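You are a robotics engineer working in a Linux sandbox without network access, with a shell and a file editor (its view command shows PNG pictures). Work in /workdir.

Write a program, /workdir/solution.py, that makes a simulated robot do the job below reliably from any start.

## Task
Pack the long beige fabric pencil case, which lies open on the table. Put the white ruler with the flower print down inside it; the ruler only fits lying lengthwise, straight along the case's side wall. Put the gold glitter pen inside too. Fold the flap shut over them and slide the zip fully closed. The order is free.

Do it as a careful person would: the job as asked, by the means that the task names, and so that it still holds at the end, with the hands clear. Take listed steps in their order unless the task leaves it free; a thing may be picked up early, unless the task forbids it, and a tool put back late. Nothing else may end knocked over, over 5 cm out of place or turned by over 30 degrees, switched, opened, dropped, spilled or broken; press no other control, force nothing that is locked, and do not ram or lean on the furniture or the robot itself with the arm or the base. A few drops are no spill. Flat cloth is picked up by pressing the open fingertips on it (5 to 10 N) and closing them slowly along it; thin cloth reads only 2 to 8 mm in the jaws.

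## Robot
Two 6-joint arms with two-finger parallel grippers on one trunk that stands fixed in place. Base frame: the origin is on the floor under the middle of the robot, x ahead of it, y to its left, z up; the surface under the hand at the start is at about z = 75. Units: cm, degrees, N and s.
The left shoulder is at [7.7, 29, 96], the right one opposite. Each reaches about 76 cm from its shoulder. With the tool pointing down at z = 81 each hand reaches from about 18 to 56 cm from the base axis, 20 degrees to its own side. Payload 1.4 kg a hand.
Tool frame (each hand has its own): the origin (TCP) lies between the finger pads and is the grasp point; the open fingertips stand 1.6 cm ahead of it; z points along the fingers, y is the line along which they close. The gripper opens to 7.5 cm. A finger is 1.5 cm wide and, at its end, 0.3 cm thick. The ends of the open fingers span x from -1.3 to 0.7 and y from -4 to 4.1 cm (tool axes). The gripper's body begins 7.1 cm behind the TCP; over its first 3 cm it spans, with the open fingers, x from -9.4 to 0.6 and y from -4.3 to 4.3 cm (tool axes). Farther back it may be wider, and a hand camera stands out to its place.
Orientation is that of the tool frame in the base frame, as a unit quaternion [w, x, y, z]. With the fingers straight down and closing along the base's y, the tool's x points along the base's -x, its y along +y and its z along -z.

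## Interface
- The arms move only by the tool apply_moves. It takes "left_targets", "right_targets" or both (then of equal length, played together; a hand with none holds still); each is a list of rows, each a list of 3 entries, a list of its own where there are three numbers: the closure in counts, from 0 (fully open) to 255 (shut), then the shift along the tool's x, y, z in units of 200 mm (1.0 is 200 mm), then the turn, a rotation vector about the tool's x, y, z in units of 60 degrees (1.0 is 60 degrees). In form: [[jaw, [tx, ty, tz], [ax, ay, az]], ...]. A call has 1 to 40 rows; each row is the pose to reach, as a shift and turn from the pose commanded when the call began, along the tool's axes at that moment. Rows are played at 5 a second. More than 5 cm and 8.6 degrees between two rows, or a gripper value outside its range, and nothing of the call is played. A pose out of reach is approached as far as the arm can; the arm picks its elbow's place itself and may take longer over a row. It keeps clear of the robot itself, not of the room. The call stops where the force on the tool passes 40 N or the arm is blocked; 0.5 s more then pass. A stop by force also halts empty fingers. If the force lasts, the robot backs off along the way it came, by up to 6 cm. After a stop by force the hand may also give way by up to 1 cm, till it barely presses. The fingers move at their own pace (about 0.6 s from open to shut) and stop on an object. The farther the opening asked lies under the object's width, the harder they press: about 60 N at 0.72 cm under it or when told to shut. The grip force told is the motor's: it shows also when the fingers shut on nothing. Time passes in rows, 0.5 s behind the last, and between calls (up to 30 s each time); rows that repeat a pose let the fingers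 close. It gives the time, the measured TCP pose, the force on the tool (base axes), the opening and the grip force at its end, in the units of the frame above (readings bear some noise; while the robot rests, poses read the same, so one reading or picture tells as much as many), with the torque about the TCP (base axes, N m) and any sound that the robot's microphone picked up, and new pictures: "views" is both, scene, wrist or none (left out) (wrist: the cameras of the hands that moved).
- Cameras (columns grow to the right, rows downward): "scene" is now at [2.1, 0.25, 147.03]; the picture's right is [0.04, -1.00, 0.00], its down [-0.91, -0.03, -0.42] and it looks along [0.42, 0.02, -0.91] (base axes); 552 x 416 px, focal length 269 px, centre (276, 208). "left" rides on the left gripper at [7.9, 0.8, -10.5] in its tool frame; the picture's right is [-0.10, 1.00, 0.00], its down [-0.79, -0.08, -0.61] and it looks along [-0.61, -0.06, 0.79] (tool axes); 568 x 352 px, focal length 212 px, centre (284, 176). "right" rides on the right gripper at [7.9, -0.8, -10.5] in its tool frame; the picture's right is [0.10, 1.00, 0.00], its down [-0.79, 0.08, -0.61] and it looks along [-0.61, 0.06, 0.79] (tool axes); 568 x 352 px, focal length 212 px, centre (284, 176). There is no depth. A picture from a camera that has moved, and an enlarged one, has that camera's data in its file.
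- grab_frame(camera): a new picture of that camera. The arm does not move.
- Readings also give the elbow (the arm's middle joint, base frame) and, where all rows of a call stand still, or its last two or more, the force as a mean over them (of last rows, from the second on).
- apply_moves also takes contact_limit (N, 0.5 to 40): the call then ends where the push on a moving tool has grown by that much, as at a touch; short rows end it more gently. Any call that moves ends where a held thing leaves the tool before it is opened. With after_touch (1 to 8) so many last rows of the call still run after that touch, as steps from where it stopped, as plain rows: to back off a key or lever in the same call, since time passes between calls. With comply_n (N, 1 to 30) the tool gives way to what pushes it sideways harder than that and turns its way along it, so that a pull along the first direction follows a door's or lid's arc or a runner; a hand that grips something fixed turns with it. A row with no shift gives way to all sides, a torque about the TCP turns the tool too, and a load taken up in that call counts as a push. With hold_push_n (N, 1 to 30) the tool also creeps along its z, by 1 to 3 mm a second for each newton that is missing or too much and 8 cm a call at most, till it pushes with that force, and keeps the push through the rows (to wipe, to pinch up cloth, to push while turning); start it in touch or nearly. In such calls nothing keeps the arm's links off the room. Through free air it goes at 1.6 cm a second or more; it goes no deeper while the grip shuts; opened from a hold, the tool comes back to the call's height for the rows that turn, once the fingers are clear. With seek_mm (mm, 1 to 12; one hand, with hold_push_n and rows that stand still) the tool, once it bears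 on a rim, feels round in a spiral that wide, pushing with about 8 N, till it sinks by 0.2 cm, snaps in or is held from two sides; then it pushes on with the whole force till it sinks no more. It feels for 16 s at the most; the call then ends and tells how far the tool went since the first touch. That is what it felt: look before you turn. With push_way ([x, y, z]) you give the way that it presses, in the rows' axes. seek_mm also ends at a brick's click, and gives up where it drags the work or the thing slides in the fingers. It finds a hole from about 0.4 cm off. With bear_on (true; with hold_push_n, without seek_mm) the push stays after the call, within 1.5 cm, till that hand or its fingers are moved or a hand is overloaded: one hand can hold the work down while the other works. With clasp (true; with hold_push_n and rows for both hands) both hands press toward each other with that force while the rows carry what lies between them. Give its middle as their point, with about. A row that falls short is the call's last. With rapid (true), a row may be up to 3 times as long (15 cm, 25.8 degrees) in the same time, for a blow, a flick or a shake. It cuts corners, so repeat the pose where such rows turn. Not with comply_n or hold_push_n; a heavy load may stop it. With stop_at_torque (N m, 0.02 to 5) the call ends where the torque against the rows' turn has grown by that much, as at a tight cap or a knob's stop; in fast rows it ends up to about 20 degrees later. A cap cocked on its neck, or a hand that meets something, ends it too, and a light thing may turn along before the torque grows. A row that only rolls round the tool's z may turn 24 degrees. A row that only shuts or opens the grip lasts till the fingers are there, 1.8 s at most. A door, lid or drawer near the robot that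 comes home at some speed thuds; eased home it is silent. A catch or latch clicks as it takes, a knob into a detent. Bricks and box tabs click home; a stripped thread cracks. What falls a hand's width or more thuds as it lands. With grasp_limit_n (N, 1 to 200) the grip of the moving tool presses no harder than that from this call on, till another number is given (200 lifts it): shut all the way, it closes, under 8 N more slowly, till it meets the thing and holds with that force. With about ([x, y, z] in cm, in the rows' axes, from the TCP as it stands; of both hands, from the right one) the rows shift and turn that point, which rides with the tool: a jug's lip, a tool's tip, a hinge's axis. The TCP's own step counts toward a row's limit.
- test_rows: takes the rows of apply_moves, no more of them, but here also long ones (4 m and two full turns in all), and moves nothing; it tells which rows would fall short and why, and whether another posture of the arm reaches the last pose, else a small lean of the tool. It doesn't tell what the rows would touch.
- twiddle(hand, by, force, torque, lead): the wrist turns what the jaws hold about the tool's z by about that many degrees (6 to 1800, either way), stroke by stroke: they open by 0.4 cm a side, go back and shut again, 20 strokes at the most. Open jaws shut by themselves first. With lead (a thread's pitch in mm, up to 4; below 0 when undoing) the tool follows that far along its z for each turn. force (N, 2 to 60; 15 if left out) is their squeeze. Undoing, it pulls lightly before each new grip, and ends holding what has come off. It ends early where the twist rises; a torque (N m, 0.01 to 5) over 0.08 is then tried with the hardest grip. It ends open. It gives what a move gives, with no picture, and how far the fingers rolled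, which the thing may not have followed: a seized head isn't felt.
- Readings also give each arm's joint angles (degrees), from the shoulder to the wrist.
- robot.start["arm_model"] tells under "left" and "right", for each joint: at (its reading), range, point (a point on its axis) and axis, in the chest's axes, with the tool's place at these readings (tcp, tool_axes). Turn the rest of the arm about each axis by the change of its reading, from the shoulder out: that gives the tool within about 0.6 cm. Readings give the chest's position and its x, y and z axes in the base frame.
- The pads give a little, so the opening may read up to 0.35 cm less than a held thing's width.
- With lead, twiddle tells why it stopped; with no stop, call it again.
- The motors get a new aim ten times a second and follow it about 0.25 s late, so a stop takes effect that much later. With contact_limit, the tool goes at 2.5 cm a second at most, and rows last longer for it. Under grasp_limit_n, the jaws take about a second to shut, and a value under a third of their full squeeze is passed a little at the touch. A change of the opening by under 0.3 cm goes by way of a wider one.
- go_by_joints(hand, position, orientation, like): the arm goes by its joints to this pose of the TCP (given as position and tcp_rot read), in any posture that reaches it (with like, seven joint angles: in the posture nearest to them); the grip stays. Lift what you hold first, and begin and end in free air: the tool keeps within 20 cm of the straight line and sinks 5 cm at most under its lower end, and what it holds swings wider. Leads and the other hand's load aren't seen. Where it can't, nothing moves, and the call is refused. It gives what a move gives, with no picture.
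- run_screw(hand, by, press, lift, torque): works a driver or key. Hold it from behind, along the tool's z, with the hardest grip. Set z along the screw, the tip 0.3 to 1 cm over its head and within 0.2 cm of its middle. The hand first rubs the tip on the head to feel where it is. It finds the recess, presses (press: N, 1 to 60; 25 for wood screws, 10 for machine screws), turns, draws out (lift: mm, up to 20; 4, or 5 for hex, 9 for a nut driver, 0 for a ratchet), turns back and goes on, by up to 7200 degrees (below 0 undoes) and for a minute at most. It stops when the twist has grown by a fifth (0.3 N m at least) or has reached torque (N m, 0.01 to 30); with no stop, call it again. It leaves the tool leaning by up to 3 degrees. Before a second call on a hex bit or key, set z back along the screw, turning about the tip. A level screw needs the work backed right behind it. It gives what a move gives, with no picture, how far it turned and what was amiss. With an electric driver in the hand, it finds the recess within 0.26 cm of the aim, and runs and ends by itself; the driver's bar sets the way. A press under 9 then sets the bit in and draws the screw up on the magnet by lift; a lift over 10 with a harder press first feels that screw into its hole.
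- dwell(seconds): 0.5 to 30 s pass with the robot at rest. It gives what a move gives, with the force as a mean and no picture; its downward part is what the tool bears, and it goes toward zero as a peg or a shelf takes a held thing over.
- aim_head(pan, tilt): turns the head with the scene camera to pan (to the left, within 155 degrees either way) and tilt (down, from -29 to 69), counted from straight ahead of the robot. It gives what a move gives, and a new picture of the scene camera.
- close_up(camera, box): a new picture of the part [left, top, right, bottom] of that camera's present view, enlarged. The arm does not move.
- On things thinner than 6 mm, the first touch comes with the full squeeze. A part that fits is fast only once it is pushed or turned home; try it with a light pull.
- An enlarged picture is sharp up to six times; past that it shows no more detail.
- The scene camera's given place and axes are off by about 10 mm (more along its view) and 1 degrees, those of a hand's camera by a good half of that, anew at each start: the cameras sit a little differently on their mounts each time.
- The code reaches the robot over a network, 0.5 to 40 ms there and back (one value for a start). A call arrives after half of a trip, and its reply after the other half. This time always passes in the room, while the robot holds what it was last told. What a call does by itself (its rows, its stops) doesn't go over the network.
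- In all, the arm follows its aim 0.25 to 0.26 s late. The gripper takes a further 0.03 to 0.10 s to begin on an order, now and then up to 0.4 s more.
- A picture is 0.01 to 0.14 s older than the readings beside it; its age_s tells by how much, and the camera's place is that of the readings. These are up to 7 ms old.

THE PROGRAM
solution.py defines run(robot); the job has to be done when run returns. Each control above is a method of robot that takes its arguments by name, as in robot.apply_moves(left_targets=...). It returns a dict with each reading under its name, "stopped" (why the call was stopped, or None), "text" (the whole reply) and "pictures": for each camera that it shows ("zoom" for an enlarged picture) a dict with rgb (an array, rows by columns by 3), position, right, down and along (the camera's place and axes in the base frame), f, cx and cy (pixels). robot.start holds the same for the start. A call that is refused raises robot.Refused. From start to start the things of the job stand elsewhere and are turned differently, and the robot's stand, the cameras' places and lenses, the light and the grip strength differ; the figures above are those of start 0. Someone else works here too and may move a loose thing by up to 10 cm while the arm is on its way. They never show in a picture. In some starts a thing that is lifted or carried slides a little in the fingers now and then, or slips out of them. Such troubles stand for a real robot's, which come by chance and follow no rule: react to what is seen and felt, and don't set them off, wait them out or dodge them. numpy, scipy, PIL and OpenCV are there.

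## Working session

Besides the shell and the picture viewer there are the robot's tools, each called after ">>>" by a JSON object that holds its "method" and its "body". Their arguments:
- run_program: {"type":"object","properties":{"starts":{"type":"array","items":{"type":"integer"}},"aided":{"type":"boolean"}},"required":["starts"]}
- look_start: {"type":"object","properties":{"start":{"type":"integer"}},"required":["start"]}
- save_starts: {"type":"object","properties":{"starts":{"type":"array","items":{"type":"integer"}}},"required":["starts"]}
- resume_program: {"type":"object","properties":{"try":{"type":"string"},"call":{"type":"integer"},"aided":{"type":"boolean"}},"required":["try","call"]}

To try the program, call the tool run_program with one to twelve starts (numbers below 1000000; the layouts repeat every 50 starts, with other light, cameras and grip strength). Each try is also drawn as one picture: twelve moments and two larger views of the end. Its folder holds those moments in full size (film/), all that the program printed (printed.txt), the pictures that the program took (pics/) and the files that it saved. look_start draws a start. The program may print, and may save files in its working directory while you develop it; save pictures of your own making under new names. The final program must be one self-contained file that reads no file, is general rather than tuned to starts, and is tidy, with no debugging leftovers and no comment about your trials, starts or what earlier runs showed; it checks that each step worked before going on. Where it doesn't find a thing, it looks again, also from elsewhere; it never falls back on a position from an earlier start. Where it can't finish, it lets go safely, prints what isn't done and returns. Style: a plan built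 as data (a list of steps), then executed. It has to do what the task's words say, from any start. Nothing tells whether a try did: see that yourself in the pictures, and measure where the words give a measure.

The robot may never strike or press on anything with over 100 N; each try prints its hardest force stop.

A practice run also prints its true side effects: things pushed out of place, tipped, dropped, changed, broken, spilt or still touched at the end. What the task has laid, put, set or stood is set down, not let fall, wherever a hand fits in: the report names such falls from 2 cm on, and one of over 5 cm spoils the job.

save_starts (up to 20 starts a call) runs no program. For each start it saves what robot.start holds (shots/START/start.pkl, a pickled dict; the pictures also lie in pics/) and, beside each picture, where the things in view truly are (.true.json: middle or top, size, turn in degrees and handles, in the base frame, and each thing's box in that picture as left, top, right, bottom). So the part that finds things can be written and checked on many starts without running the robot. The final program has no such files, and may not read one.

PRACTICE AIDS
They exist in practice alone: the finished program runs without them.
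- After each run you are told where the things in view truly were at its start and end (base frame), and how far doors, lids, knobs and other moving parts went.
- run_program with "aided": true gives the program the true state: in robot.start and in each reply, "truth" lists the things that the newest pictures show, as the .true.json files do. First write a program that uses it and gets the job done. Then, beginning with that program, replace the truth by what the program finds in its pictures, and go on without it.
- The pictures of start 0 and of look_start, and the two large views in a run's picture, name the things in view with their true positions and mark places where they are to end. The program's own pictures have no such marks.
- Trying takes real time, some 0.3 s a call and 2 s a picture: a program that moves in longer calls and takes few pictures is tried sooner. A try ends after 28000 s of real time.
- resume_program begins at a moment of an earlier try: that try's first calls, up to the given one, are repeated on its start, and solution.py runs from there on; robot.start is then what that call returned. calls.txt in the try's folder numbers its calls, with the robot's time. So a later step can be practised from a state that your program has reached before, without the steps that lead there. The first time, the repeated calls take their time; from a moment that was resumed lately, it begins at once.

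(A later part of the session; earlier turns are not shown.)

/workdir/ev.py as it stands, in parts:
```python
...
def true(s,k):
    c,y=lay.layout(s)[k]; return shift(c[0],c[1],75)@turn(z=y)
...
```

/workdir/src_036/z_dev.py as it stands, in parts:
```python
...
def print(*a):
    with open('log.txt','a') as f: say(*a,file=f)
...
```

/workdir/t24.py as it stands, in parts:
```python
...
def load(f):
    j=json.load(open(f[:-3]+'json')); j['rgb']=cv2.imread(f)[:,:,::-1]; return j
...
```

```bash
cd /workdir && cat src/f_pack.py src/g_close.py src/z_dev.py; ls runs/041_start420 runs/041_start420/film; head -60 runs/041_start420/calls.txt | cut -c1-200
```

```text
from e_carry import *


# ---------------------------------------- packing

# Leans for going into the opening, each with its cost.
RULER_ROLLS = ((-18, 0), (-10, 2), (-28, 5), (10, 2))
PEN_ROLLS = ((-20, 0), (-10, 3), (-28, 3), (0, 7), (10, 12))


def slot(case, roll, flip):
    """The middle of the case's opening, leaning by the roll."""
    return case @ shift(0, -0.97, 3.5) @ turn(x=-roll) @ turn(z=flip)


def ruler_path(case, roll, flip):
    """Poses of the ruler on edge: one end dips in and slides home, the other follows, and it goes down."""
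    floor = -3.05 / np.cos(np.radians(roll))
    corners = ((-7.2, 5.0, 10), (-7.2, 1.5, 10), (-7.2, -0.9, 10), (-8.45, -0.9, 10), (-8.5, -0.9, 0), (-8.3, floor, 0))
    return [slot(case, roll, flip) @ shift(x, 0, z) @ turn(y=-tilt) @ shift(8.2, 0, 1.55) for x, z, tilt in corners]


def pen_path(case, roll, flip):
    """Poses of the pen, gripped near its high end: the low end dips in, slides home and goes down to the floor."""
    corners = ((-5.0, 7.5), (-5.0, 3.8), (-5.0, 1.3), (-3.4, 1.0), (-3.4, -0.1))
    return [slot(case, roll, flip) @ shift(x, 0, z) @ turn(y=11) @ shift(4.5, 0, -0.55) for x, z in corners]


def put_in(job, arm, path, gaps, lean):
    """Brings the load along the path into the case and sets the jaws to the gaps; they come out along the lean."""
    name = arm.load
    arm.travel(path()[0])
    sight(job, arm, 'case')
    high, over, *way, down = path()
    arm.settle(over, 0.2)
    note(job, 'over', arm)  # DEV
    for poses in (way, [down]):
        require(arm.holds, f'the {name} slipped out')
        arm.line(*poses, step=0.7, free=False)
        note(job, 'in', arm)  # DEV
        require(arm.miss()[2] < 0.7, f'the {name} does not go in')
    for gap in gaps:
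        arm.grip(gap)
    require(abs(arm.gap - arm.width) > 0.12, f'the {name} stays between the fingers')
    arm.load = None
    job.loose.remove(name)
    out = slot(job.places['case'], lean, 0)[:3, 2]
    arm.line(shift(*3 * out) @ arm.goal, step=0.6, free=False)
    arm.line(high)
    note(job, 'let go', arm, name)  # DEV
    arm.park()


def pack_ruler(job):
    """Puts the ruler into the case on its edge, leaning so that it lies down on its print where the arms allow."""
    def puts(giver):
        for (roll, cost), flip, pitch in itertools.product(RULER_ROLLS, (0, 180), (15, 5, 25, 35)):
            poses = [pose @ face_grip(pitch) for pose in ruler_path(job.places['case'], roll, flip)]
            print_up = SIDES[giver.side] * np.cos(np.radians(flip)) * roll < 0
            yield job.other(giver).ease(poses) - cost - abs(pitch - 15) / 3 - 30 * print_up, roll, flip, pitch

    def path():
        return [pose @ inv(taker.held @ on_edge(giver)) for pose in ruler_path(job.places['case'], roll, flip)]

    if 'ruler' not in job.loose:
        return
    chosen = {giver: best(puts(giver)) for giver in job.arms}
    ways = [(rating, giver, pitch, *put) for giver, (rating, *put) in chosen.items() for pitch in PITCHES]
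    end, giver, pitch, roll, flip, taker_pitch = choose_way(job, 'ruler', ways)
    taker = take_ruler(job, giver, end, pitch, taker_pitch)
    put_in(job, taker, path, [0.65], np.sign(roll) * max(abs(roll), 23))


def pack_pen(job):
    """Lowers the pen into the case, one end first."""
    def puts(arm, pitch):
        for (roll, cost), flip in itertools.product(PEN_ROLLS, (0, 180)):
            poses = [pose @ hand(along, 0, 0, pitch) for pose in pen_path(job.places['case'], roll, flip)]
            yield arm.ease(poses) - cost, arm, pitch, roll, flip

    def path():
        return [pose @ inv(arm.held) for pose in pen_path(job.places['case'], roll, flip)]

    if 'pen' not in job.loose:
        return
    along = GRASPS['pen'].along
    ways = [best(puts(arm, pitch)) for arm in job.arms for pitch in PITCHES]
    end, arm, pitch, roll, flip = choose_way(job, 'pen', ways)
    pick(job, arm, 'pen', end, along, pitch)
    put_in(job, arm, path, [1.5, 0.35], roll)
from f_pack import *

# ---------------------------------------- the flap and the zip

NIB = [0.45, 0, TIP]  # the fingertips' foremost point, in the tool's frame
ZIP_OPEN, ZIP_SHUT = -7.45, 8.55  # the slider's middle along the case
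STRETCHES = [(-3.0, 0), (0.5, 25), (3.5, 25), (ZIP_SHUT + 0.4, 50)]  # where a draw may end, each with its merit
PRESS, HOLD, DRAW, TUG = np.array([(0, 0, -8), (0, 0, -13), (2.5, 0, 0), (6, 0, 0)])  # forces in the case's axes
# Stances of a hand over a spot of the case, each after its cost.
UPRIGHT = [(abs(pitch) / 2 + abs(lean), turn(x=lean) @ turn(z=flip) @ hand(NIB[0], 0, 0, pitch))
           for flip in (0, 180) for pitch in range(-30, 41, 10) for lean in range(-24, 25, 8)]
LEANING = [((x * x + y * y) / 200, turn(x, y) @ turn(z=z) @ hand(0, 0, 0))
           for x in range(-56, 57, 14) for y in range(-56, 57, 14) for z in range(0, 360, 20) if np.hypot(x, y) < 60]


class Station:
    """A hand, and a way to hold it, for work with some force at some spots on the case."""

    def __init__(self, job, arm, cost, stance, spots, force):
        self.job, self.arm, self.stance = job, arm, stance
        self.poses = [self.at(*spot) for spot in spots]
        self.rating = arm.ease(self.poses) - cost
        if self.rating > -np.inf:
            pose, force = self.poses[-1], job.places['case'][:3, :3] @ force
            weakness = max(abs(arm.give(pose, force)).max() - arm.MOST_GIVE, 0)
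            self.rating = min(self.rating, arm.ease([arm.strained(pose, force)]) - cost) - 2 * weakness

    def at(self, x, y, z):
        """The tool's pose that puts the lowest point of its fingertips at this spot of the case."""
        return self.job.places['case'] @ shift(x, y, z) @ self.stance

    def spot(self):
        """Where on the case the fingertips are."""
        return carry(inv(self.job.places['case']) @ self.arm.pose, NIB)

    def go_over(self, x, y):
        """Brings the open hand over this spot and looks at the case. Returns the view and the case's shape."""
        self.arm.aim_jaws(7.5)
        self.arm.travel(self.at(x, y, 8.5))
        return sight(self.job, self.arm, 'case', 2)

    def touch(self, gap, way, depth=0.5):
        """Brings the fingertips, this far apart, along the way to the case's top, until they touch it."""
        self.arm.grip(gap, 30)
        self.arm.settle(self.at(*way[0]))
        self.arm.line(*(self.at(*spot) for spot in way[1:]), step=0.5, free=False)
        self.arm.press(depth, depth + 0.7)
        require(self.spot()[2] > 2.7, 'the fingers found no top to the case')

    def push(self, force, along=0):
        """Pushes with this force, given in the case's axes, and moves so far along the case."""
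        axes = self.job.places['case'][:3, :3]
        self.arm.push(axes @ force, along * axes[:, 0])

    def bears(self):
        """Tells whether the fingertips press on the case's top."""
        return self.arm.reading('ft_force')[2] > 4 and 2.3 < self.spot()[2] < 4.7

    def rise(self):
        self.arm.line(shift(z=DESK + 9 - self.arm.goal[2, 3]) @ self.arm.goal, step=1.0, free=False)


def stations(job, arms, stances, spots, force):
    """The stations that reach all these spots, and can push with the force at the last one."""
    every = (Station(job, arm, cost, stance, spots, force) for arm in arms for cost, stance in stances
             if carry(stance, Arm.HOUSING)[:, 2].min() > 0.5)
    return [station for station in every if station.rating > -np.inf]


def covered(view, case):
    """Tells whether the case's opening looks like the fabric on the other side of the zip."""
    band = prism(np.arange(-6, 6.1, 0.5), [(y, 3.95) for y in (0.8, 1.0, 1.2, 1.4)])
    fabric, opening = (np.log(sample(view.soft, view.project(carry(case, band * [1, y, 1]))) + 12) for y in (1, -1))
    return np.median(abs(fabric - opening).mean(1)) < 0.25


def fold_flap(job):
    """Sweeps the flap up by closing the fingers round the case, then presses it down."""
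    found = stations(job, job.arms, UPRIGHT, [(0, -1, 1.2), (0, -1, 8.5), (0, -1, 4)], PRESS)
    require(found, 'the case is out of reach')
    station = max(found, key=lambda station: station.rating)
    arm, at = station.arm, station.at
    print('station', station.rating, arm.side, dev_stance(station))  # DEV
    job.other(arm).park()
    station.go_over(0, -0.9)
    if job.home is None:
        job.home = job.places['case']
    arm.settle(at(0, -0.9, 5.5))
    arm.line(at(0, -0.9, 1.5), step=1.0)
    for gap, y in ((6.8, -0.7), (6.1, -0.45), (5.4, -0.2), (5.4, 0)):
        arm.aim_jaws(gap)
        arm.line(at(0, y, 1.5), free=False)
    arm.grip(0, 10)
    note(job, 'squeezed', arm)  # DEV
    arm.grip(6.5)
    arm.line(at(0, 0, 6), step=1.0)
    station.go_over(0, -0.9)
    station.touch(0, [(0, -1.7, 6), (0, -1.5, 4.6), (0, -0.8, 3.7)])
    station.push(PRESS)
    note(job, f'pressed {station.spot()} F {arm.reading("ft_force")}', arm)  # DEV
    pressed = station.bears()
    station.rise()
    view, shape = station.go_over(0, -0.9)
    print('flap', pressed, shape is SHUT_CASE, covered(view, job.places['case']))  # DEV
    require(pressed and (shape is SHUT_CASE or covered(view, job.places['case'])), 'the flap is not shut')
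    job.shapes['case'] = [SHUT_CASE]


def side_views(job):
    """Hands, with poses in which their cameras show the whole zip aslant from its side; the best come first."""
    case, views = job.places['case'], {}
    for arm, (cost, stance) in itertools.product(job.arms, LEANING):
        pose = case @ shift(z=4) @ stance @ shift(x=-1.5, z=-7.5)
        eye = (inv(case) @ pose @ arm.mount)[:3, 3] - [0, 0, 4]
        ends = carry(inv(pose @ arm.mount) @ case, [(-9.5, 0, 4.5), (9.5, 0, 4.5)])
        in_view = (abs(ends[:, :2] / ends[:, 2:] + [0, 0.45]) < [1.15, 0.27]).all()
        slant = np.degrees(np.arctan2(eye[1], eye[2]))
        if in_view and abs(abs(slant) - 43) < 10 and arm.height(pose) > 7.5:
            rating = arm.ease([pose]) - abs(abs(slant) - 43) - abs(eye[0] - 2) - apart(arm.pose, pose)[0] / 8
            views.setdefault((arm, slant > 0), []).append((rating, arm, pose))
    ranked = sorted(map(best, views.values()), key=lambda view: -view[0])
    return [(arm, pose) for rating, arm, pose in ranked if rating > -np.inf]


def slider_signs(view, case, xs):
    """How much the slider's tab stands out from the fabric, by its ends and its grey, if its middle is at these xs."""
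    eye = carry(inv(case), view.pose[:3, 3]) - [0, 0, 4]

    def colours(xs):
        points = prism(xs, [(-eye[1] / eye[2] * up, 4.65) for up in np.arange(-0.3, 0.35, 0.1)])
        return np.log(sample(view.soft, view.project(carry(case, points.reshape(len(xs), -1, 3)))) + 12)

    rear, front = (gaussian_filter(colours(xs + end), (2.8, 0, 0), order=(1, 0, 0)) for end in (-0.72, 0.72))
    overhangs = xs + 0.72 + (xs - eye[0]) * 0.65 / eye[2] > 8.8
    ends = np.where(overhangs, 0.3 * (rear * rear).mean((1, 2)), -(rear * front).mean((1, 2)))
    warmth = gaussian_filter(colours(xs - 0.35) @ [1, 0, -1], (4, 0))
    return np.sqrt(np.sqrt(np.maximum(ends, 0)) * np.maximum(np.median(warmth, 0) - warmth, 0).mean(1))


def find_slider(job):
    """Where along the case the slider is. It looks from one side after the other until there is little doubt."""
    xs, signs, views = np.arange(-7.8, 8.8, 0.05), 0, side_views(job)
    require(views, 'neither hand can get a view of the zip')
    for arm, pose in views:
        job.other(arm).park()
        arm.aim_jaws(7.5)
        arm.travel(pose)
        view, _ = sight(job, arm, 'case', 5)
        case = job.places['case']
        view = arm.look(box_around(view, carry(case, prism((-9.5, 9.5), [(0, 4), (0, 5)])), 1.05, 95))
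        expected = ZIP_OPEN if job.slider is None else carry(inv(case), job.slider)[0]
        signs = signs + slider_signs(view, case, xs) * (1 + 1.5 * np.exp(-((xs - expected) / 1.5) ** 2))
        x = xs[signs.argmax()]
        lead = signs.max() / (signs[abs(xs - x) > 1.8].max() + 0.005)
        dev_slider(job, view, x, signs.max(), lead); print('   expected', round(expected, 2))  # DEV
        if lead > 2.5:
            break
    require(lead > (1 if abs(x - expected) < 1 else 1.5), 'the slider is not seen')
    return x


def plan_stretch(job, start):
    """A station that draws the slider on from the start, and how far; and one that holds the case down, and where."""
    def drawers(arm, end):
        spots = [(start, 0, 8.5), (end, 0, 8.5), (start, 0, 4), (end + 0.5, 0, 4)]
        for station in stations(job, [arm], UPRIGHT, spots, TUG if end > ZIP_SHUT else DRAW):
            coming = [shift(-3, 9 * SIDES[arm.side], 2) @ pose for pose in station.poses[:2]]
            yield station, np.vstack([arm.balls(pose) for pose in station.poses + coming])

    def holders(arm, x):
        found = stations(job, [arm], LEANING, [(x, 0, 8.5), (x, 0, 3.5)], HOLD)
        return [(station, x, arm.balls(station.at(x, 0, 4))) for station in found]

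    ways = []
    for arm in job.arms:
        holds = [hold for x in (-7.6, -4.5, 7.6) for hold in holders(job.other(arm), x)]
        for end, merit in STRETCHES:
            for (drawer, a), (holder, x, b) in itertools.product(drawers(arm, end), holds):
                if end > min(start + 1.5, ZIP_SHUT) and not start - 4 < x < end + 4:
                    room = (cdist(a[:, :3], b[:, :3]) - a[:, 3:] - b[:, 3]).min()
                    if room > 0.5:
                        rating = merit + drawer.rating + 0.7 * holder.rating + 10 * min(room, 2.5)
                        ways.append((rating, drawer, end, holder, x))
                        ROOM[ways[-1][1:]] = room  # DEV
    require(ways, 'the zip is out of reach')
    _, drawer, end, holder, hold = best(ways)  # DEV
    print(f'stretch {start:.1f} {end:.1f} hold {hold} room {ROOM[best(ways)[1:]]:.1f}', drawer.arm.side, round(drawer.rating), dev_stance(drawer), 'holder', round(holder.rating), dev_stance(holder))  # DEV
    return best(ways)[1:]


def draw_slider(job, start):
    """One hand holds the case down; the other pinches the slider and draws it on. Tells if that was to its stop."""
    drawer, end, holder, hold = plan_stretch(job, start)
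    arm = drawer.arm
    arm.park()
    holder.go_over(hold, 0)
    holder.touch(0, [(hold, 0, 5.3), (hold, 0, 3.7)])
    holder.push(HOLD)
    note(job, f'held {holder.spot()} F {holder.arm.reading("ft_force")}', holder.arm)  # DEV
    drawer.go_over(min(start + 4, end) if drawer.stance[0, 0] > 0 else start, 0)
    slant = abs(drawer.stance[2, 1])
    drawer.touch(2.0, [(start, 0, 5.3), (start, 0, 3.7)], 0.45 + slant)
    z0 = drawer.spot()[2]  # DEV
    arm.settle(shift(z=arm.miss()[2] + 0.13 - slant) @ arm.goal, 0.07)
    try:
        arm.grip(0)
    except Trouble:
        holder.push(HOLD)
    note(job, f'pinched {drawer.spot()} from {z0:.2f}', arm); dev_holder(holder, arm)  # DEV
    require(0.2 < arm.gap < 0.8, 'the fingers missed the slider')
    offset = drawer.spot()[0] - start
    stages = [(DRAW, x) for x in np.linspace(start, end, int((end - start) / 3) + 2)[1:]]
    for force, x in stages + [(TUG, end)] * (end > ZIP_SHUT):
        require(holder.bears(), 'the case is not held down')
        drawer.push(force, np.clip(x + offset - drawer.spot()[0], 0, 3.5))
        note(job, f'drawn {x:.1f} {drawer.spot()} F {arm.reading("ft_force")}', arm)  # DEV
        job.slider = carry(job.places['case'], drawer.spot() - [offset, 0, 0])
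        require(arm.gap > 0.2, 'the slider slipped out')
    dev_holder(holder, arm)  # DEV
    drawer.push(DRAW / 3)
    arm.grip(2.2)
    for station in (drawer, holder):
        station.rise()
        station.arm.park()
    note(job, 'zipped', arm)  # DEV
    return end > ZIP_SHUT


def close_zip(job):
    """Closes the zip stretch by stretch, until the slider has been drawn against its stop and is seen there."""
    x = find_slider(job)
    while True:
        start, stopped = x, draw_slider(job, x)
        x = find_slider(job)
        require(x > min(start + 1, ZIP_SHUT - 0.9), 'the slider has not moved on')
        if stopped and (x > ZIP_SHUT - 0.45 or x < start + 0.2):
            return


def put_back(job):
    """Looks whether the work has pushed the case away from its place, and if so lifts it back there."""
    for _ in range(3):
        distance, angle = apart(job.places['case'], job.home)
        if distance < 3 and angle < 15:
            return
        found = stations(job, job.arms, [(cost, stance) for cost, stance in UPRIGHT if abs(stance[2, 1]) < 0.2],
                         [(0, 0, 8.5), (0, 0, 1.0)], PRESS / 8)
        require(found, 'the case is out of reach')
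        station = max(found, key=lambda way: way.rating + way.arm.ease([job.home @ shift(z=2) @ way.stance]))
        arm, home = station.arm, job.home @ shift(z=1) @ station.stance
        job.other(arm).park()
        station.go_over(0, 0)
        arm.settle(station.at(0, 0, 5.5))
        arm.line(station.at(0, 0, 1), step=1.0)
        arm.grip(0, 10)
        require(arm.gap > 4, 'the fingers missed the case')
        arm.line(station.at(0, 0, 2), shift(z=1) @ home, shift(z=-0.3) @ home, step=1.0, free=False)
        arm.grip(7.5)
        station.rise()
        job.places['case'] = job.home
        station.go_over(0, 0)
    raise Trouble('the case is out of its place')
import pickle
np.set_printoptions(precision=2,suppress=True,linewidth=170)
NAMES={'ruler':'floral ruler','pen':'glitter pen','case':'pencil case'}
KNOWN={}; LOG=[]
say=print
def print(*a):
    with open('log.txt','a') as f: say(*a,file=f)
def truth(job):
    r=job.robot.test_rows(left_targets=[[0,[0,0,0],[0,0,0]]]); now={}
    for t in r.get('truth') or []:
        if 'top' not in t: now[t['name']]=t
    KNOWN.update(now); return now
def true_case():
    c=KNOWN['pencil case']; return shift(*c['centre'])@turn(z=c['yaw'])@shift(z=-2)
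def centre(job,name): return np.array([0,0,{'ruler':.1,'pen':.55,'case':2}[name]])
def note(job,tag,arm,name=None):
    T=truth(job); name=name or arm.load; s=f"  [{job.reply['t']:.0f}s] {tag} {arm.side[0]} gap {arm.gap:.2f} miss {arm.miss()}"
    if 'pencil case' in KNOWN:
        C=true_case()
        if name and NAMES[name] in T:
            t=T[NAMES[name]]; s+=f" | {name} in case {carry(inv(C),t['centre'])} z{np.array(t['foot_top_z'])-75} yaw {(t['yaw']-KNOWN['pencil case']['yaw']+90*(name=='ruler')+90)%180-90:.0f} tilt {t['tilt']}"
            if tag=='let go' and name=='pen' and NAMES['ruler'] in T: s+=f" RULER tilt {T[NAMES['ruler']]['tilt']}"
            if arm.load: s+=f" err(tool) {carry(inv(arm.pose),t['centre'])-carry(arm.held,centre(job,name))}"
        if 'pencil case' in T:
            c=T['pencil case']; d=inv(job.places['case'])@C; s+=f" | case {d[:3,3]} {rotation_vector(d)[2]:.0f} t{c['tilt']}"
        s+=''.join(f" {n[12:]} {T[n]['now']}" for n in ('pencil case flap','pencil case zip') if n in T)
    print(s)
def dev_draw(view,shape,pose,tag):
    rel=inv(view.pose)@pose; P,n=outline(view,rel,shape,.4); u=view.pixels(carry(rel,P)); im=view.rgb.astype(np.uint8)[:,:,::-1].copy()
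    for p,k,o in zip(u,n,view.sees(u)):
        if o: cv2.line(im,tuple((p*16).astype(int)),tuple(((p+k*2.5)*16).astype(int)),(0,255,0),1,cv2.LINE_AA,4)
    cv2.imwrite(f'v{len(LOG):02d}_{tag}.jpg',im)
def dev_sight(job,arm,name,view,quality,pose,shape):
    T=truth(job); t=T.get(NAMES[name]); d=inv(job.places[name])@pose
    print(f"  sight {name} {arm.side[0]} q {quality:.2f} change {d[:3,3]} {rotation_vector(d)}",'err '+str(carry(inv(pose),t['centre'])-centre(job,name)) if t else '')
    dev_draw(view,shape,pose,name)
    LOG.append(dict(kind='sight',name=name,side=arm.side,rgb=view.rgb.astype(np.uint8),cam=view.pose,f=view.f,tool=arm.pose,gap=arm.gap,load=arm.load,held=arm.held,guess=job.places[name],pose=pose,truth=T))
def dev_load(arm,view,quality,pose):
    job=JOB[0]
    T=truth(job); t=T.get(NAMES[arm.load]); d=inv(arm.pose@arm.held)@pose
    print(f"  load {arm.side[0]} q {quality:.2f} change {d[:3,3]} {rotation_vector(d)}",'err '+str(carry(inv(pose),t['centre'])-centre(job,arm.load)) if t else '')
    dev_draw(view,SHAPES[arm.load][0],pose,'load')
    LOG.append(dict(kind='load',name=arm.load,side=arm.side,rgb=view.rgb.astype(np.uint8),cam=view.pose,f=view.f,tool=arm.pose,gap=arm.gap,held=arm.held,pose=pose,truth=T))
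def dev_end(job):
    pickle.dump(LOG,open('log.pkl','wb'))
    job.robot.aim_head(pan=150,tilt=-20)

JOB=[]
def dev_start(job): JOB.append(job)
def dev_trouble(job):
    T=truth(job)
    if 'pencil case' in KNOWN:
        for n in ('ruler','pen'):
            if NAMES[n] in T and n in job.loose:
                t=T[NAMES[n]]; print(f"    {n} at {np.array(t['centre'])} in case {carry(inv(true_case()),t['centre'])} z{np.array(t['foot_top_z'])-75} yaw {(t['yaw']-KNOWN['pencil case']['yaw']+90*(n=='ruler')+90)%180-90:.0f} tilt {t['tilt']}")
def dev_slider(job,view,x,a,b):
    truth(job); z=KNOWN.get('pencil case zip',{}).get('now',np.nan)
    print(f'  slider {x:.2f} true {8.55-z:.2f} sign {a:.3f} {b:.3f}')
    LOG.append(dict(kind='slider',rgb=view.rgb.astype(np.uint8),cam=view.pose,f=view.f,centre=view.centre,pose=job.places['case'],zip=z,x=x))
def dev_stance(s):
    z=-s.stance[:3,2]; return f"[lean {np.degrees(np.arctan2(z[0],z[2])):.0f} {np.degrees(np.arctan2(z[1],z[2])):.0f} cam {np.degrees(np.arctan2(s.stance[1,0],s.stance[0,0])):.0f}]"
def dev_holder(holder,arm):
    print(f"      holder {holder.spot()} F {np.array(holder.arm.reading('ft_force'))} drawer F {np.array(arm.reading('ft_force'))}")
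ROOM={}
runs/041_start420:
calls.txt
film
film.png
log.pkl
log.txt
pics
printed.txt
solution.py
v00_ruler.jpg
v01_ruler.jpg
v02_ruler.jpg
v03_ruler.jpg
v04_load.jpg
v05_load.jpg
v06_case.jpg
v07_ruler.jpg
v08_ruler.jpg
v09_load.jpg
v10_load.jpg
v11_case.jpg
v12_ruler.jpg
v13_ruler.jpg
v14_load.jpg
v15_load.jpg
v16_case.jpg
v17_pen.jpg
v18_pen.jpg
v19_case.jpg
v20_case.jpg
v21_case.jpg
v22_case.jpg
v23_case.jpg
v25_case.jpg
v26_case.jpg
v27_case.jpg
v29_case.jpg
v30_case.jpg
v31_case.jpg

runs/041_start420/film:
00_0s.png
01_22s.png
02_49s.png
03_92s.png
04_119s.png
05_149s.png
06_182s.png
07_227s.png
08_276s.png
09_359s.png
10_448s.png
11_522s.png
1 2.8 s apply_moves
2 6.7 s apply_moves
3 7.8 s aim_head
4 8.5 s close_up
5 9.4 s close_up
6 10.1 s close_up
7 11.1 s close_up
8 11.5 s close_up
9 11.8 s close_up
10 12.9 s close_up
11 13.4 s close_up
12 13.8 s close_up
13 21.8 s apply_moves
14 21.8 s grab_frame
15 24.5 s apply_moves
16 24.6 s grab_frame
17 29.0 s apply_moves
18 29.0 s grab_frame
19 31.5 s apply_moves
20 31.5 s grab_frame
21 34.5 s apply_moves
22 34.5 s grab_frame
23 38.7 s apply_moves
24 43.3 s apply_moves
25 43.3 s grab_frame
26 45.4 s apply_moves
27 45.4 s grab_frame
28 49.4 s apply_moves
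29 49.4 s grab_frame
30 54.6 s apply_moves
31 54.6 s grab_frame
32 56.7 s apply_moves
33 56.8 s grab_frame
34 64.5 s apply_moves
35 79.8 s apply_moves
36 79.8 s grab_frame
37 80.1 s test_rows
38 81.2 s apply_moves
39 81.9 s apply_moves
40 82.6 s apply_moves
41 83.3 s apply_moves
42 83.4 s grab_frame
43 83.7 s test_rows
44 85.0 s apply_moves
45 86.1 s apply_moves
46 86.8 s apply_moves
47 87.6 s apply_moves
48 88.9 s apply_moves
49 89.6 s apply_moves
50 91.9 s apply_moves
51 91.9 s test_rows
52 93.7 s apply_moves
53 93.7 s test_rows
54 96.6 s apply_moves
55 98.0 s apply_moves
56 98.7 s apply_moves
57 99.4 s apply_moves
58 100.1 s apply_moves
59 101.4 s apply_moves
60 103.0 s apply_moves
```

```bash
cd /workdir && head -40 runs/041_start420/log.txt | cut -c1-250; echo; head -40 runs/041_start470/log.txt | cut -c1-250
```

```text
survey case [1.58, 1.56, 1.52]
survey ruler [1.64, 1.48, 1.47]
survey pen [1.54, 1.5, 1.47]
mount 0.98
mount 0.98
calibration [ 0.1 -0.1  1.4  0.8  0.4 -3.2  0.6  0.3  0.3  0.   1.2  2.4  0.5 -1.9  1.8] q [0.88 0.94 0.93 0.93 0.87 0.86 0.91 0.85 0.95 0.93] res [1.2 0.6 0.6 1.3 0.5 0.4 0.7 0.3 1.1 0.4]
calibration [ 0.2 -0.   1.2  0.9  0.3 -4.1  0.6  0.4  0.3 -0.1  1.1  1.5  0.5 -1.9  0.8] q [0.87 0.94 0.93 0.92 0.87 0.86 0.93 0.86 0.94 0.94] res [0.9 0.5 0.7 0.6 0.4 0.5 1.4 0.4 0.8 0.6]
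relay ruler 20.0 left [0, 0, 0]
  sight ruler l q 1.00 change [-0.26  0.31 -0.21] [-0.01  0.37  0.72] err [ 0.87 -0.71  0.21]
hover (6.5, 1) 0.1 2.1
  sight ruler l q 0.99 change [ 0.14  0.14 -0.02] [-0.02 -0.01  0.16] err [ 0.72 -0.85  0.23]
  [92s] gripped l gap 3.01 miss [0.09 0.04 0.67] | ruler in case [ 9.92 -7.8   0.1 ] z[0.  0.2] yaw 70 tilt 0 err(tool) [-0.62 -0.87 -0.4 ] | case [-0.98 -0.53  0.  ] -1 t0 flap 110.0 zip 16.0
  [94s] lifted l gap 3.01 miss [-0.14  0.02 -0.3 ] | ruler in case [10.08 -8.22  6.8 ] z[6.7 7. ] yaw 68 tilt 0 err(tool) [-0.56 -0.83 -0.24] | case [-1.25 -0.21  0.  ] 1 t0 flap 110.0 zip 16.0
set down ruler 45 [38.  0.] 0 0
ruler plan 38 0 right (0, 10, 180, 15)
meeting 17.678179065386455 [37.   0.  83.5] [ 35.   9. -24.] room 14.094741709576255
  sight ruler r q 1.00 change [-0.32  0.06 -0.17] [0.01 0.52 0.56] err [ 0.81 -0.37  0.18]
hover (3.5, 2) 9.2 5.5
  sight ruler r q 1.00 change [ 0.17  0.01 -0.08] [ 0.02  0.54 -0.36] err [ 0.64 -0.37  0.26]
  [126s] gripped r gap 3.03 miss [ 0.07 -0.29  0.66] | ruler in case [6.69 7.87 0.1 ] z[0.  0.2] yaw 6 tilt 0 err(tool) [-0.57 -0.58 -0.25] | case [-7.74  6.17  0.  ] 47 t0 flap 110.0 zip 16.0
  [128s] lifted r gap 3.03 miss [-0.03 -0.09 -0.42] | ruler in case [6.81 7.69 6.6 ] z[6.4 6.7] yaw 6 tilt 0 err(tool) [-0.57 -0.58 -0.17] | case [-7.74  6.17  0.  ] 47 t0 flap 110.0 zip 16.0
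  load r q 0.83 change [-0.17  0.02  0.11] [-0.    1.75 -0.34] err [ 0.7  -0.04  0.48]
  [135s] met r gap 3.03 miss [ 0.25 -0.07 -0.11] | ruler in case [7.51 7.77 8.8 ] z[ 5.8 11.8] yaw -23 tilt 36 err(tool) [-0.64 -0.01 -0.45] | case [-7.74  6.17  0.  ] 47 t0 flap 110.0 zip 16.0
   >> stopped in row 2 (right hand): the held thing left the tool; the commanded pose is now the measured one []
  [139s] taken l gap 0.09 miss [ 0.    0.01 -0.01] | ruler in case [7.53 7.57 8.6 ] z[ 5.4 11.8] yaw -22 tilt 37 err(tool) [-0.67 -0.29  0.09] | case [-7.74  6.17  0.  ] 47 t0 flap 110.0 zip 16.0
  load l q 0.96 change [ 0.04 -0.06 -0.24] [0.06 0.84 0.42] err [0.62 0.14 0.53]
  sight case l q 0.16 change [ 0.06  4.42 -0.08] [ 0.01 -0.1  -7.09] err [-7.95  0.77  0.09]
Trying to put the ruler into the case: the case is not where it was
    ruler at [46.8 15.1 86.2] in case [ 0.39 -8.92 11.2 ] z[ 8.3 14.1] yaw 85 tilt 100
    pen at [ 42.3 -17.8  75.6] in case [ 0.85 24.28  0.6 ] z[0.  1.2] yaw -5 tilt 0
set down ruler 11 [42.  4.] -30 65
survey case [np.float64(1.5), np.float64(1.45), np.float64(1.33)]
survey ruler [np.float64(1.74)]
survey pen [np.float64(1.54), np.float64(1.51), np.float64(1.47)]
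ruler plan 38 0 right (0, 10, 180, 15)
meeting 11.54365561205882 [42.  18.  83.5] [57. 14. -7.] room 8.714111231957924
  sight ruler r q 1.00 change [-0.11 -0.47 -0.17] [-0.01  0.44  1.04] err [ 0.78 -0.46  0.18]
hover (3.5, 2) 4.0 3.5
  sight ruler r q 1.00 change [ 0.13 -0.06 -0.09] [ 0.01  0.45 -0.16] err [ 0.65 -0.4   0.27]
  [188s] gripped r gap 3.04 miss [-0.01 -0.13  0.68] | ruler in case [ 3.64 10.08  0.1 ] z[0.  0.2] yaw 11 tilt 0 err(tool) [-0.66 -0.57 -0.25] | case [-0.92  0.47  0.  ] 1 t0 flap 108.8

survey case [1.59, 1.05, 1.53]
survey ruler [1.79]
survey pen [1.57, 1.56, 1.54]
mount 0.99
mount 0.98
calibration [ 0.8 -0.2  1.2  1.2  0.1 -4.   0.8  0.5  0.3 -0.5  1.   2.  -0.7  0.7  0.7] q [0.98 0.97 0.98 0.94 0.95 0.87 0.92 0.83 0.9  0.92] res [0.5 1.  0.3 1.1 0.5 0.7 0.5 1.  0.6 0.6]
calibration [ 0.7 -0.1  0.7  1.8  0.2 -3.8  0.7  0.5  0.2 -0.5  1.3  2.1 -0.6  0.7  0.6] q [0.98 0.98 0.98 0.94 0.96 0.87 0.92 0.85 0.91 0.93] res [0.3 0.9 1.3 0.6 0.4 0.4 2.  0.6 0.6 0.6]
relay ruler 20.0 left [0, 0, 0]
  sight ruler l q 1.00 change [-0.14  0.01 -0.09] [ 0.    0.17 -0.06] err [ 0.86 -1.04  0.09]
hover (6.5, 1) 0.1 2.2
  sight ruler l q 1.00 change [ 0.15  0.18 -0.01] [-0.01  0.04  0.09] err [ 0.71 -1.22  0.1 ]
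  [84s] gripped l gap 3.01 miss [0.08 0.05 0.66] | ruler in case [ 9.92 -7.8   0.1 ] z[0.  0.2] yaw 70 tilt 0 err(tool) [-0.62 -1.24 -0.18] | case [-1.25 -0.31  0.  ] -1 t0 flap 110.0 zip 16.0
  [85s] lifted l gap 3.01 miss [-0.11  0.08 -0.42] | ruler in case [10.02 -8.3   6.6 ] z[6.3 6.9] yaw 68 tilt 1 err(tool) [-0.63 -1.18 -0.03] | case [-1.44 -0.06  0.  ] 1 t0 flap 110.0 zip 16.0
set down ruler 44 [34.  4.] -90 0
ruler plan 35 180 right (0, 10, 180, 15)
meeting 16.353792866071064 [37.   0.  83.5] [ 35.   9. -24.] room 14.111589447492012
  sight ruler r q 1.00 change [ 0.12  0.27 -0.08] [0.   0.29 0.26] err [-0.43 -0.87  0.08]
hover (3.5, 2) 10.4 7.3
  sight ruler r q 1.00 change [0.16 0.   0.04] [0.   0.04 0.08] err [-0.58 -0.87  0.04]
  [122s] gripped r gap 3.00 miss [-0.3  -0.02  0.66] | ruler in case [ 5.81 12.16  0.1 ] z[0.  0.2] yaw -64 tilt 0 err(tool) [ 0.66 -0.77 -0.21] | case [-2.72  4.11  0.  ] 27 t0 flap 110.0 zip 16.0
  [123s] lifted r gap 3.00 miss [-0.01  0.01 -0.54] | ruler in case [ 5.81 11.94  6.6 ] z[6.5 6.7] yaw -64 tilt 0 err(tool) [ 0.49 -0.59 -0.08] | case [-2.72  4.11  0.  ] 27 t0 flap 110.0 zip 16.0
  load r q 1.00 change [-0.04  0.02  0.1 ] [ 0.   -0.29  0.02] err [ 0.66 -0.06  0.56]
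  [134s] met r gap 3.00 miss [-0.04 -0.15 -0.23] | ruler in case [ 0.87 14.59  8.7 ] z[ 5.8 11.6] yaw -3 tilt 35 err(tool) [-0.64 -0.05 -0.54] | case [-2.72  4.11  0.  ] 27 t0 flap 110.0 zip 16.0
  [139s] taken l gap 0.13 miss [ 0.07 -0.08  0.13] | ruler in case [ 0.92 14.5   8.6 ] z[ 5.6 11.5] yaw -3 tilt 36 err(tool) [-0.55 -0.22  0.21] | case [-2.72  4.11  0.  ] 27 t0 flap 110.0 zip 16.0
  load l q 1.00 change [-0.03 -0.05 -0.31] [0.04 0.84 0.02] err [ 0.6  -0.02  0.53]
  sight case l q 0.24 change [-1.17  3.35  0.05] [ 0.16 -0.26 15.3 ] err [-1.28  1.14 -0.05]
Trying to put the ruler into the case: the case is not where it was
    ruler at [47.1 14.9 86.8] in case [-0.55 -3.76 11.8 ] z[ 8.8 14.7] yaw -71 tilt 101
    pen at [ 42.3 -17.8  75.6] in case [-11.12  27.55   0.6 ] z[0.  1.2] yaw 15 tilt 0
set down ruler 10 [42.  4.] -30 65
survey case [np.float64(1.65), np.float64(1.49), np.float64(1.43)]
survey ruler [np.float64(1.77)]
survey pen [np.float64(1.57), np.float64(1.54), np.float64(1.54)]
ruler plan 25 0 right (-10, 10, 180, 15)
meeting 10.070812844649065 [42.  24.  83.5] [ 56. -10. -18.] room 9.175036182875116
  sight ruler r q 1.00 change [ 0.11  0.12 -0.03] [0.   0.05 0.73] err [-1.12  0.28  0.03]
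hover (3.5, 2) 1.9 1.7
  sight ruler r q 1.00 change [ 0.05 -0.04 -0.03] [ 0.03 -0.07  0.04] err [-1.17  0.31  0.06]
  [194s] gripped r gap 3.02 miss [ 0.11 -0.12  0.67] | ruler in case [-1.85  8.26  0.1 ] z[0.  0.2] yaw -4 tilt 1 err(tool) [1.16 0.29 0.06] | case [-1.21  0.3   0.  ] -1 t0 flap 110.0 zip 16.0
  [196s] lifted r gap 3.02 miss [-0.05 -0.26 -0.55] | ruler in case [-1.63  8.48  6.6 ] z[6.4 6.7] yaw -4 tilt 0 err(tool) [1.01 0.34 0.08] | case [-1.21  0.3   0.  ] -1 t0 flap 110.0 zip 16.0
```

View /workdir/runs/041_start420/film.png

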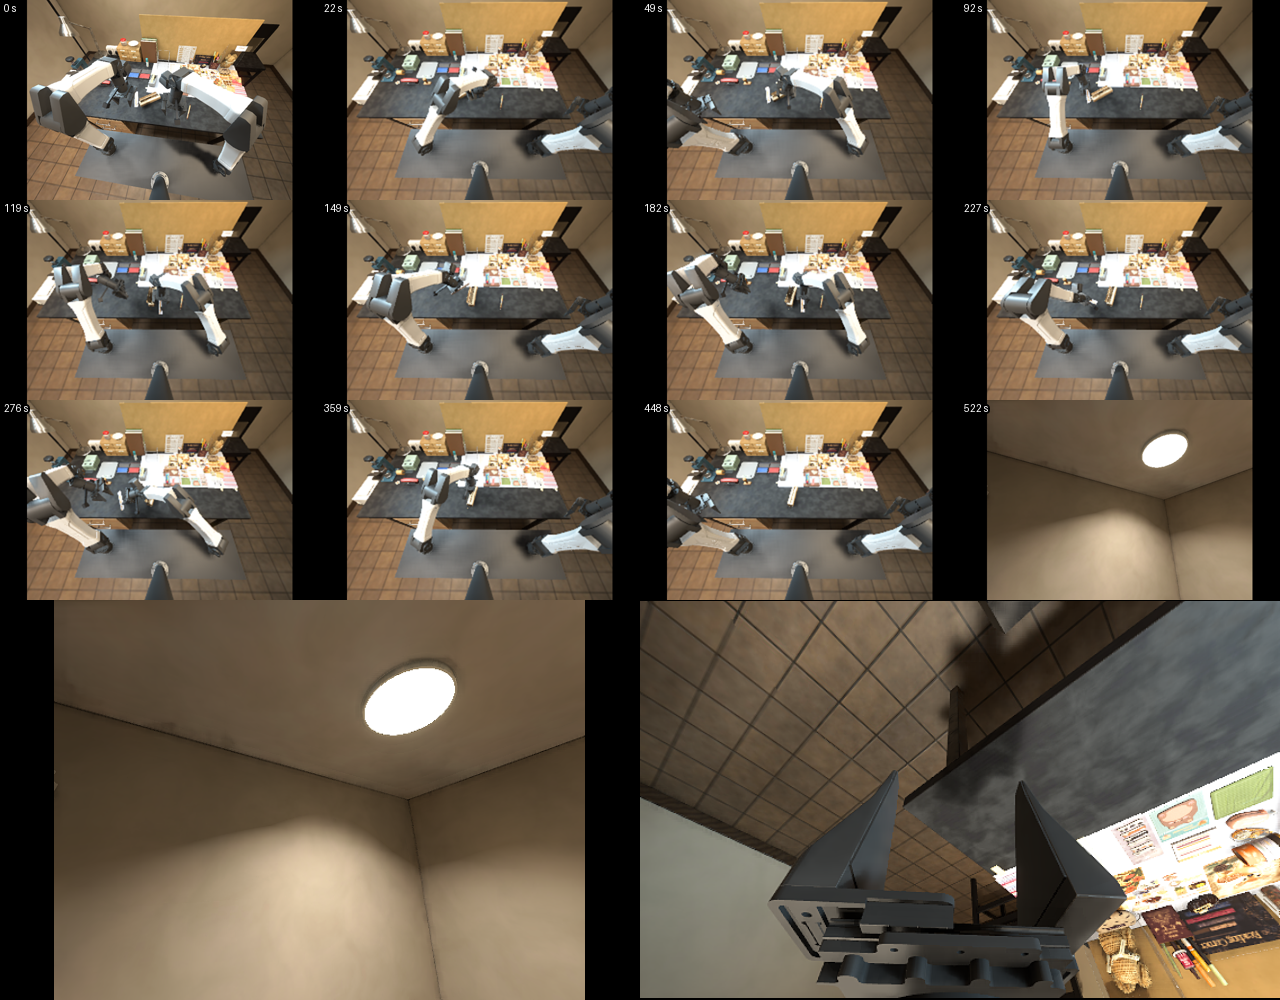

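```bash
cd /workdir && python -c "
import cv2,numpy as np
d='runs/041_start420/'
a=[cv2.imread(d+n) for n in ('v00_ruler.jpg','v01_ruler.jpg','v02_ruler.jpg','v03_ruler.jpg')]
m=np.vstack([np.hstack(a[:2]),np.hstack(a[2:])])
f=[cv2.imread(d+'film/'+n) for n in ('03_92s.png','04_119s.png')]
print(f[0].shape)
f=[cv2.resize(x[130:250,170:330],(568,426),interpolation=cv2.INTER_CUBIC) for x in f]
cv2.imwrite('m.png',np.vstack([m,np.hstack(f)]))
"; sed -n 52,70p runs/041_start420/calls.txt; cat runs/041_start420/printed.txt | head -30
```

```text
(400, 640, 3)
52 93.7 s apply_moves
53 93.7 s test_rows
54 96.6 s apply_moves
55 98.0 s apply_moves
56 98.7 s apply_moves
57 99.4 s apply_moves
58 100.1 s apply_moves
59 101.4 s apply_moves
60 103.0 s apply_moves
61 106.7 s apply_moves
62 112.6 s apply_moves
63 116.4 s apply_moves
64 116.4 s grab_frame
65 116.8 s test_rows
66 118.1 s apply_moves
67 118.8 s apply_moves
68 118.8 s grab_frame
69 119.2 s test_rows
70 120.6 s apply_moves
[147] pack_ruler: the case is not where it was
[215] pack_ruler: the ruler does not go in
```

View /workdir/m.png

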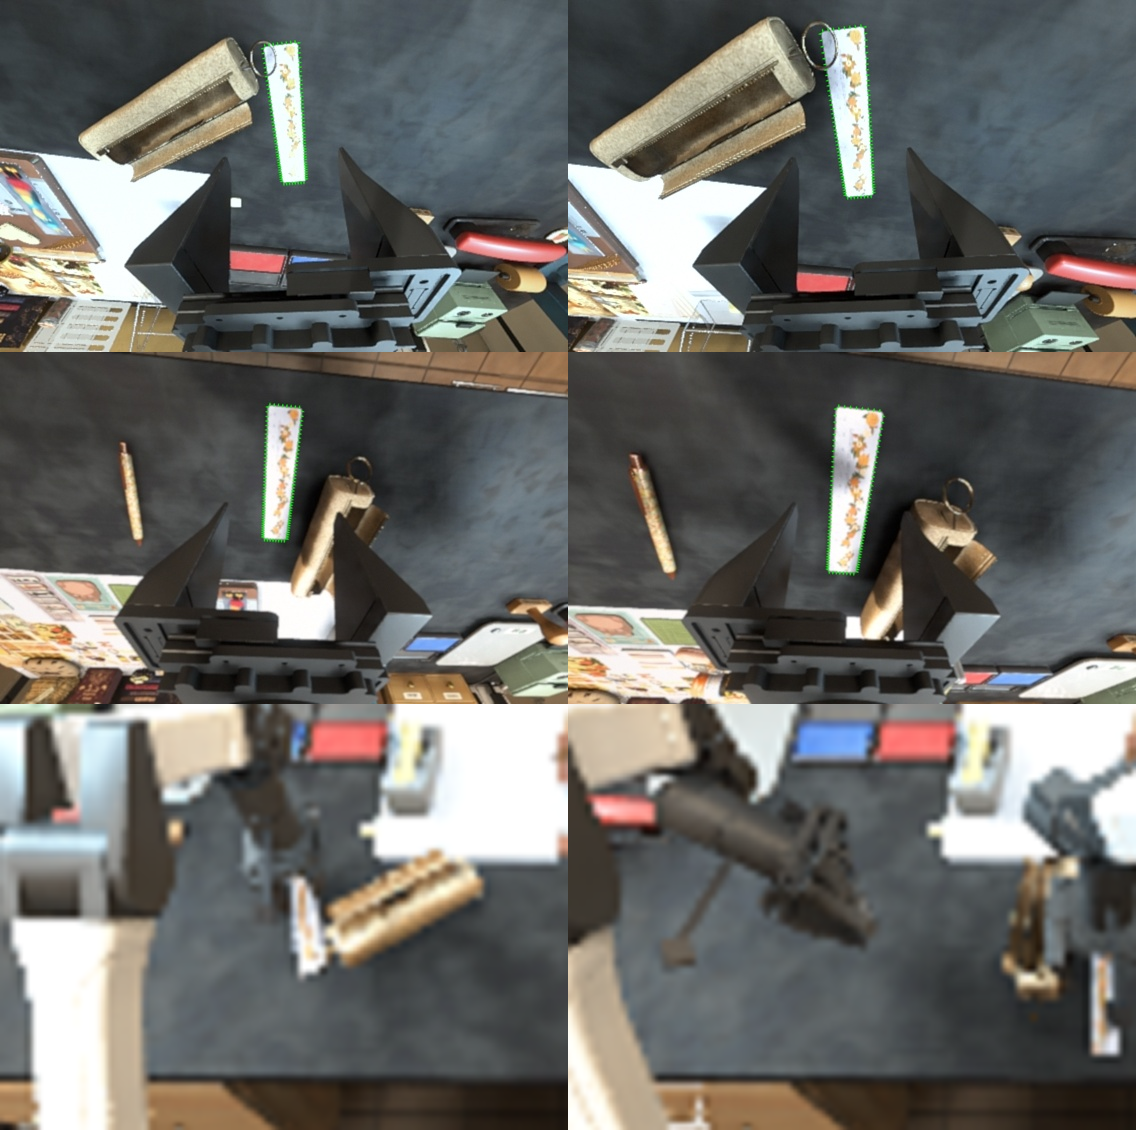

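```bash
cd /workdir && ls shots | wc -l; python - <<'E'
import json,glob,numpy as np
f=sorted(glob.glob('shots/20/pics/*.true.json'))
print(f)
for t in json.load(open(f[-1])) if isinstance(json.load(open(f[-1])),list) else json.load(open(f[-1])).get('things',[]):
    if 'case' in t['name'] or 'ring' in t['name']: print(t)
E
cat laytab.py | head -40; grep -n "CORNERS\b\|def prism\|^CORNERS\|^SHAPES\|^OPEN_CASE\|^SHUT_CASE\|^FLAP" -A2 src/b_vision.py | head -60
```

```text
50
['shots/20/pics/000_left.true.json', 'shots/20/pics/000_right.true.json', 'shots/20/pics/000_scene.true.json']
{'name': 'pencil case', 'top': [47.6, 15.6, 75.3], 'size': [17.0, 3.8], 'yaw': 125.0}
{'name': 'pencil case flap', 'centre': [50.2, 17.4, 78.9], 'handles': [[50.7, 17.8, 79.5]], 'moves': 'turns', 'axis': [-0.58, 0.82, 0.0], 'pivot': [49.4, 16.9, 78.1], 'now': 110.0, 'shut_open': [0.0, 110.0], 'box': [166, 163, 218, 199]}
{'name': 'key ring', 'centre': [41.5, 24.8, 76.9], 'moves': 'turns', 'axis': [0.82, 0.58, 0.0], 'pivot': [42.1, 23.2, 78.8], 'now': -0.2, 'shut_open': [-5.0, 110.0]}
{'name': 'pencil case', 'centre': [47.6, 15.6, 77.0], 'size': [18.4, 4.7, 4.0], 'yaw': 125.0, 'tilt': 0, 'foot_top_z': [75.0, 79.0], 'box': [167, 168, 222, 218]}
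LAY=[[[36.7, 27.3, 76.0], [33.3, 1.5, -76.0], [46.1, -27.7, 6.0]], [[39.2, 15.5, -1.0], [43.9, -3.5, -10.0], [39.3, -12.3, 175.0]], [[38.1, 26.3, -88.0], [42.9, 8.8, 60.0], [32.8, -13.0, 117.0]], [[43.5, 9.4, -10.0], [55.0, -5.0, -90.0], [47.1, -6.2, 67.0]], [[29.7, 19.5, 169.0], [41.5, -11.4, 45.0], [35.9, -28.4, 124.0]], [[32.7, 14.5, 235.0], [46.3, -1.4, 157.0], [31.0, -15.2, 76.0]], [[28.5, 6.6, -79.0], [38.9, -4.9, -94.0], [46.1, -28.1, -150.0]], [[46.8, 15.3, 28.0], [38.5, -12.4, -150.0], [43.4, -26.0, -173.0]], [[47.4, 17.9, -8.0], [33.4, -10.2, -98.0], [32.3, -27.9, -99.0]], [[43.4, -2.9, 83.0], [50.1, 3.3, 83.0], [37.2, -30.9, 96.0]], [[32.7, 22.0, 150.0], [39.4, -9.3, -148.0], [29.6, -26.3, -29.0]], [[46.4, 5.0, 34.0], [50.7, -12.4, 174.0], [39.3, -27.2, -152.0]], [[40.7, 25.4, 211.0], [39.6, 2.6, -122.0], [26.3, -6.5, 88.0]], [[43.3, 26.9, 43.0], [38.6, -5.4, -23.0], [39.1, -22.0, -57.0]], [[33.4, 8.2, 57.0], [46.5, 8.3, -120.0], [49.3, -8.3, -34.0]], [[41.2, 23.9, 266.0], [45.7, 3.6, 91.0], [44.5, -18.4, 27.0]], [[28.5, 24.1, 32.0], [36.2, 6.5, -32.0], [42.1, -9.3, -173.0]], [[32.8, 8.1, 119.0], [48.3, -9.2, 109.0], [40.6, -27.8, 87.0]], [[37.6, 21.3, 11.0], [51.9, -10.2, -86.0], [43.3, -9.3, 91.0]], [[35.9, 26.8, -81.0], [40.1, 5.1, 3.0], [36.1, -23.0, -19.0]], [[48.3, 28.2, 195.0], [47.6, 15.6, 125.0], [42.3, -17.8, -12.0]], [[35.8, 31.1, 96.0], [44.0, 5.8, -52.0], [33.9, -0.4, -96.0]], [[39.8, 26.1, -47.0], [40.5, -1.8, 33.0], [47.4, -16.4, -38.0]], [[39.8, 26.4, -4.0], [46.5, 2.5, -166.0], [52.7, -18.0, -105.0]], [[48.0, 17.8, -83.0], [48.0, -5.2, -159.0], [42.1, -28.3, 102.0]], [[39.8, 22.2, 154.0], [37.6, 3.3, -25.0], [42.2, -13.5, 74.0]], [[37.0, 25.2, 192.0], [51.8, 12.0, -99.0], [32.7, -5.1, -76.0]], [[39.9, 33.2, -2.0], [52.5, -5.5, 89.0], [39.0, 0.8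, -162.0]], [[47.6, 26.9, 196.0], [38.1, 3.2, 172.0], [31.6, -14.2, -121.0]], [[44.0, 31.3, 35.0], [41.9, 11.4, 85.0], [51.5, -7.4, 172.0]], [[53.0, 30.7, 81.0], [54.4, 12.3, -147.0], [45.8, -6.6, 118.0]], [[40.4, 16.4, 261.0], [48.1, 1.1, -13.0], [39.5, -24.4, 71.0]], [[42.5, 20.0, 86.0], [51.3, 2.4, 81.0], [32.7, -14.7, -149.0]], [[47.6, 26.7, 109.0], [48.1, -5.5, 161.0], [55.4, -26.2, -73.0]], [[35.4, 25.2, 195.0], [34.4, 4.5, -151.0], [40.7, -17.4, -147.0]], [[37.8, 23.9, 242.0], [42.0, -7.0, -160.0], [45.4, -20.9, 178.0]], [[41.9, 24.0, 60.0], [51.7, 3.9, 177.0], [44.9, -9.1, 109.0]], [[58.1, 26.3, 115.0], [40.5, 0.5, -142.0], [45.2, -22.2, -5.0]], [[31.6, 18.9, 195.0], [47.0, 11.9, 89.0], [33.8, -8.7, 94.0]], [[36.7, 18.8, 139.0], [43.0, -0.6, 169.0], [45.0, -13.3, -107.0]], [[38.9, 12.5, -79.0], [45.0, -9.4, 127.0], [47.0, -32.9, -144.0]], [[37.5, 15.3, 56.0], [55.0, 5.0, -90.0], [45.6, -11.4, 25.0]], [[44.4, 11.4, 51.0], [34.8, -6.0, 161.0], [43.1, -20.4, 158.0]], [[32.5, 8.4, 127.0], [46.7, 6.3, -81.0], [39.5, -23.6, -59.0]], [[32.6, 23.4, 252.0], [46.1, 8.4, -139.0], [44.7, -11.4, -58.0]], [[41.2, 8.8, 48.0], [39.1, -11.9, 115.0], [39.2, -34.8, -108.0]], [[37.1, 18.6, 214.0], [43.7, 7.4, -175.0], [33.5, -10.8, 99.0]], [[54.6, 22.5, 248.0], [43.7, -3.1, 47.0], [54.3, -26.7, 74.0]], [[50.4, 24.5, 233.0], [39.5, 4.4, -86.0], [46.5, -29.6, -45.0]], [[44.7, 23.2, -84.0], [35.7, 2.3, -91.0], [34.2, -14.6, 116.0]]]
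181:def prism(xs, section):
182-    """The points of a cross-section (y, z) at each of the xs."""
183-    return np.array([[x, y, z] for x in xs for y, z in section])
--
196:FLAP = prism((-7.92, 7.92), [(-2.62, 2.67), (-3.32, 3.33), (-3.97, 4.76)])
197-RULER = prism((-8.2, 8.2), [(-1.55, 0), (1.55, 0), (1.55, 0.2), (-1.55, 0.2)])
198-BARREL = prism((-6.1, 6.1), rounded(0.55, 0.55, 0.55, count=12))
--
200:OPEN_CASE, SHUT_CASE = [BODY, FLAP], [BODY]
201:SHAPES = {'case': [OPEN_CASE, SHUT_CASE], 'ruler': [[RULER]], 'pen': [[BARREL, PEN_ENDS]]}
202:CORNERS = {name: np.vstack(shapes[0]) for name, shapes in SHAPES.items()}
203-BRIGHT, WARM = np.float32([(1.5, 0, -0.5), (2.8, 0, -2.7)])  # tones that tell things from dark and from white ground
204-
```

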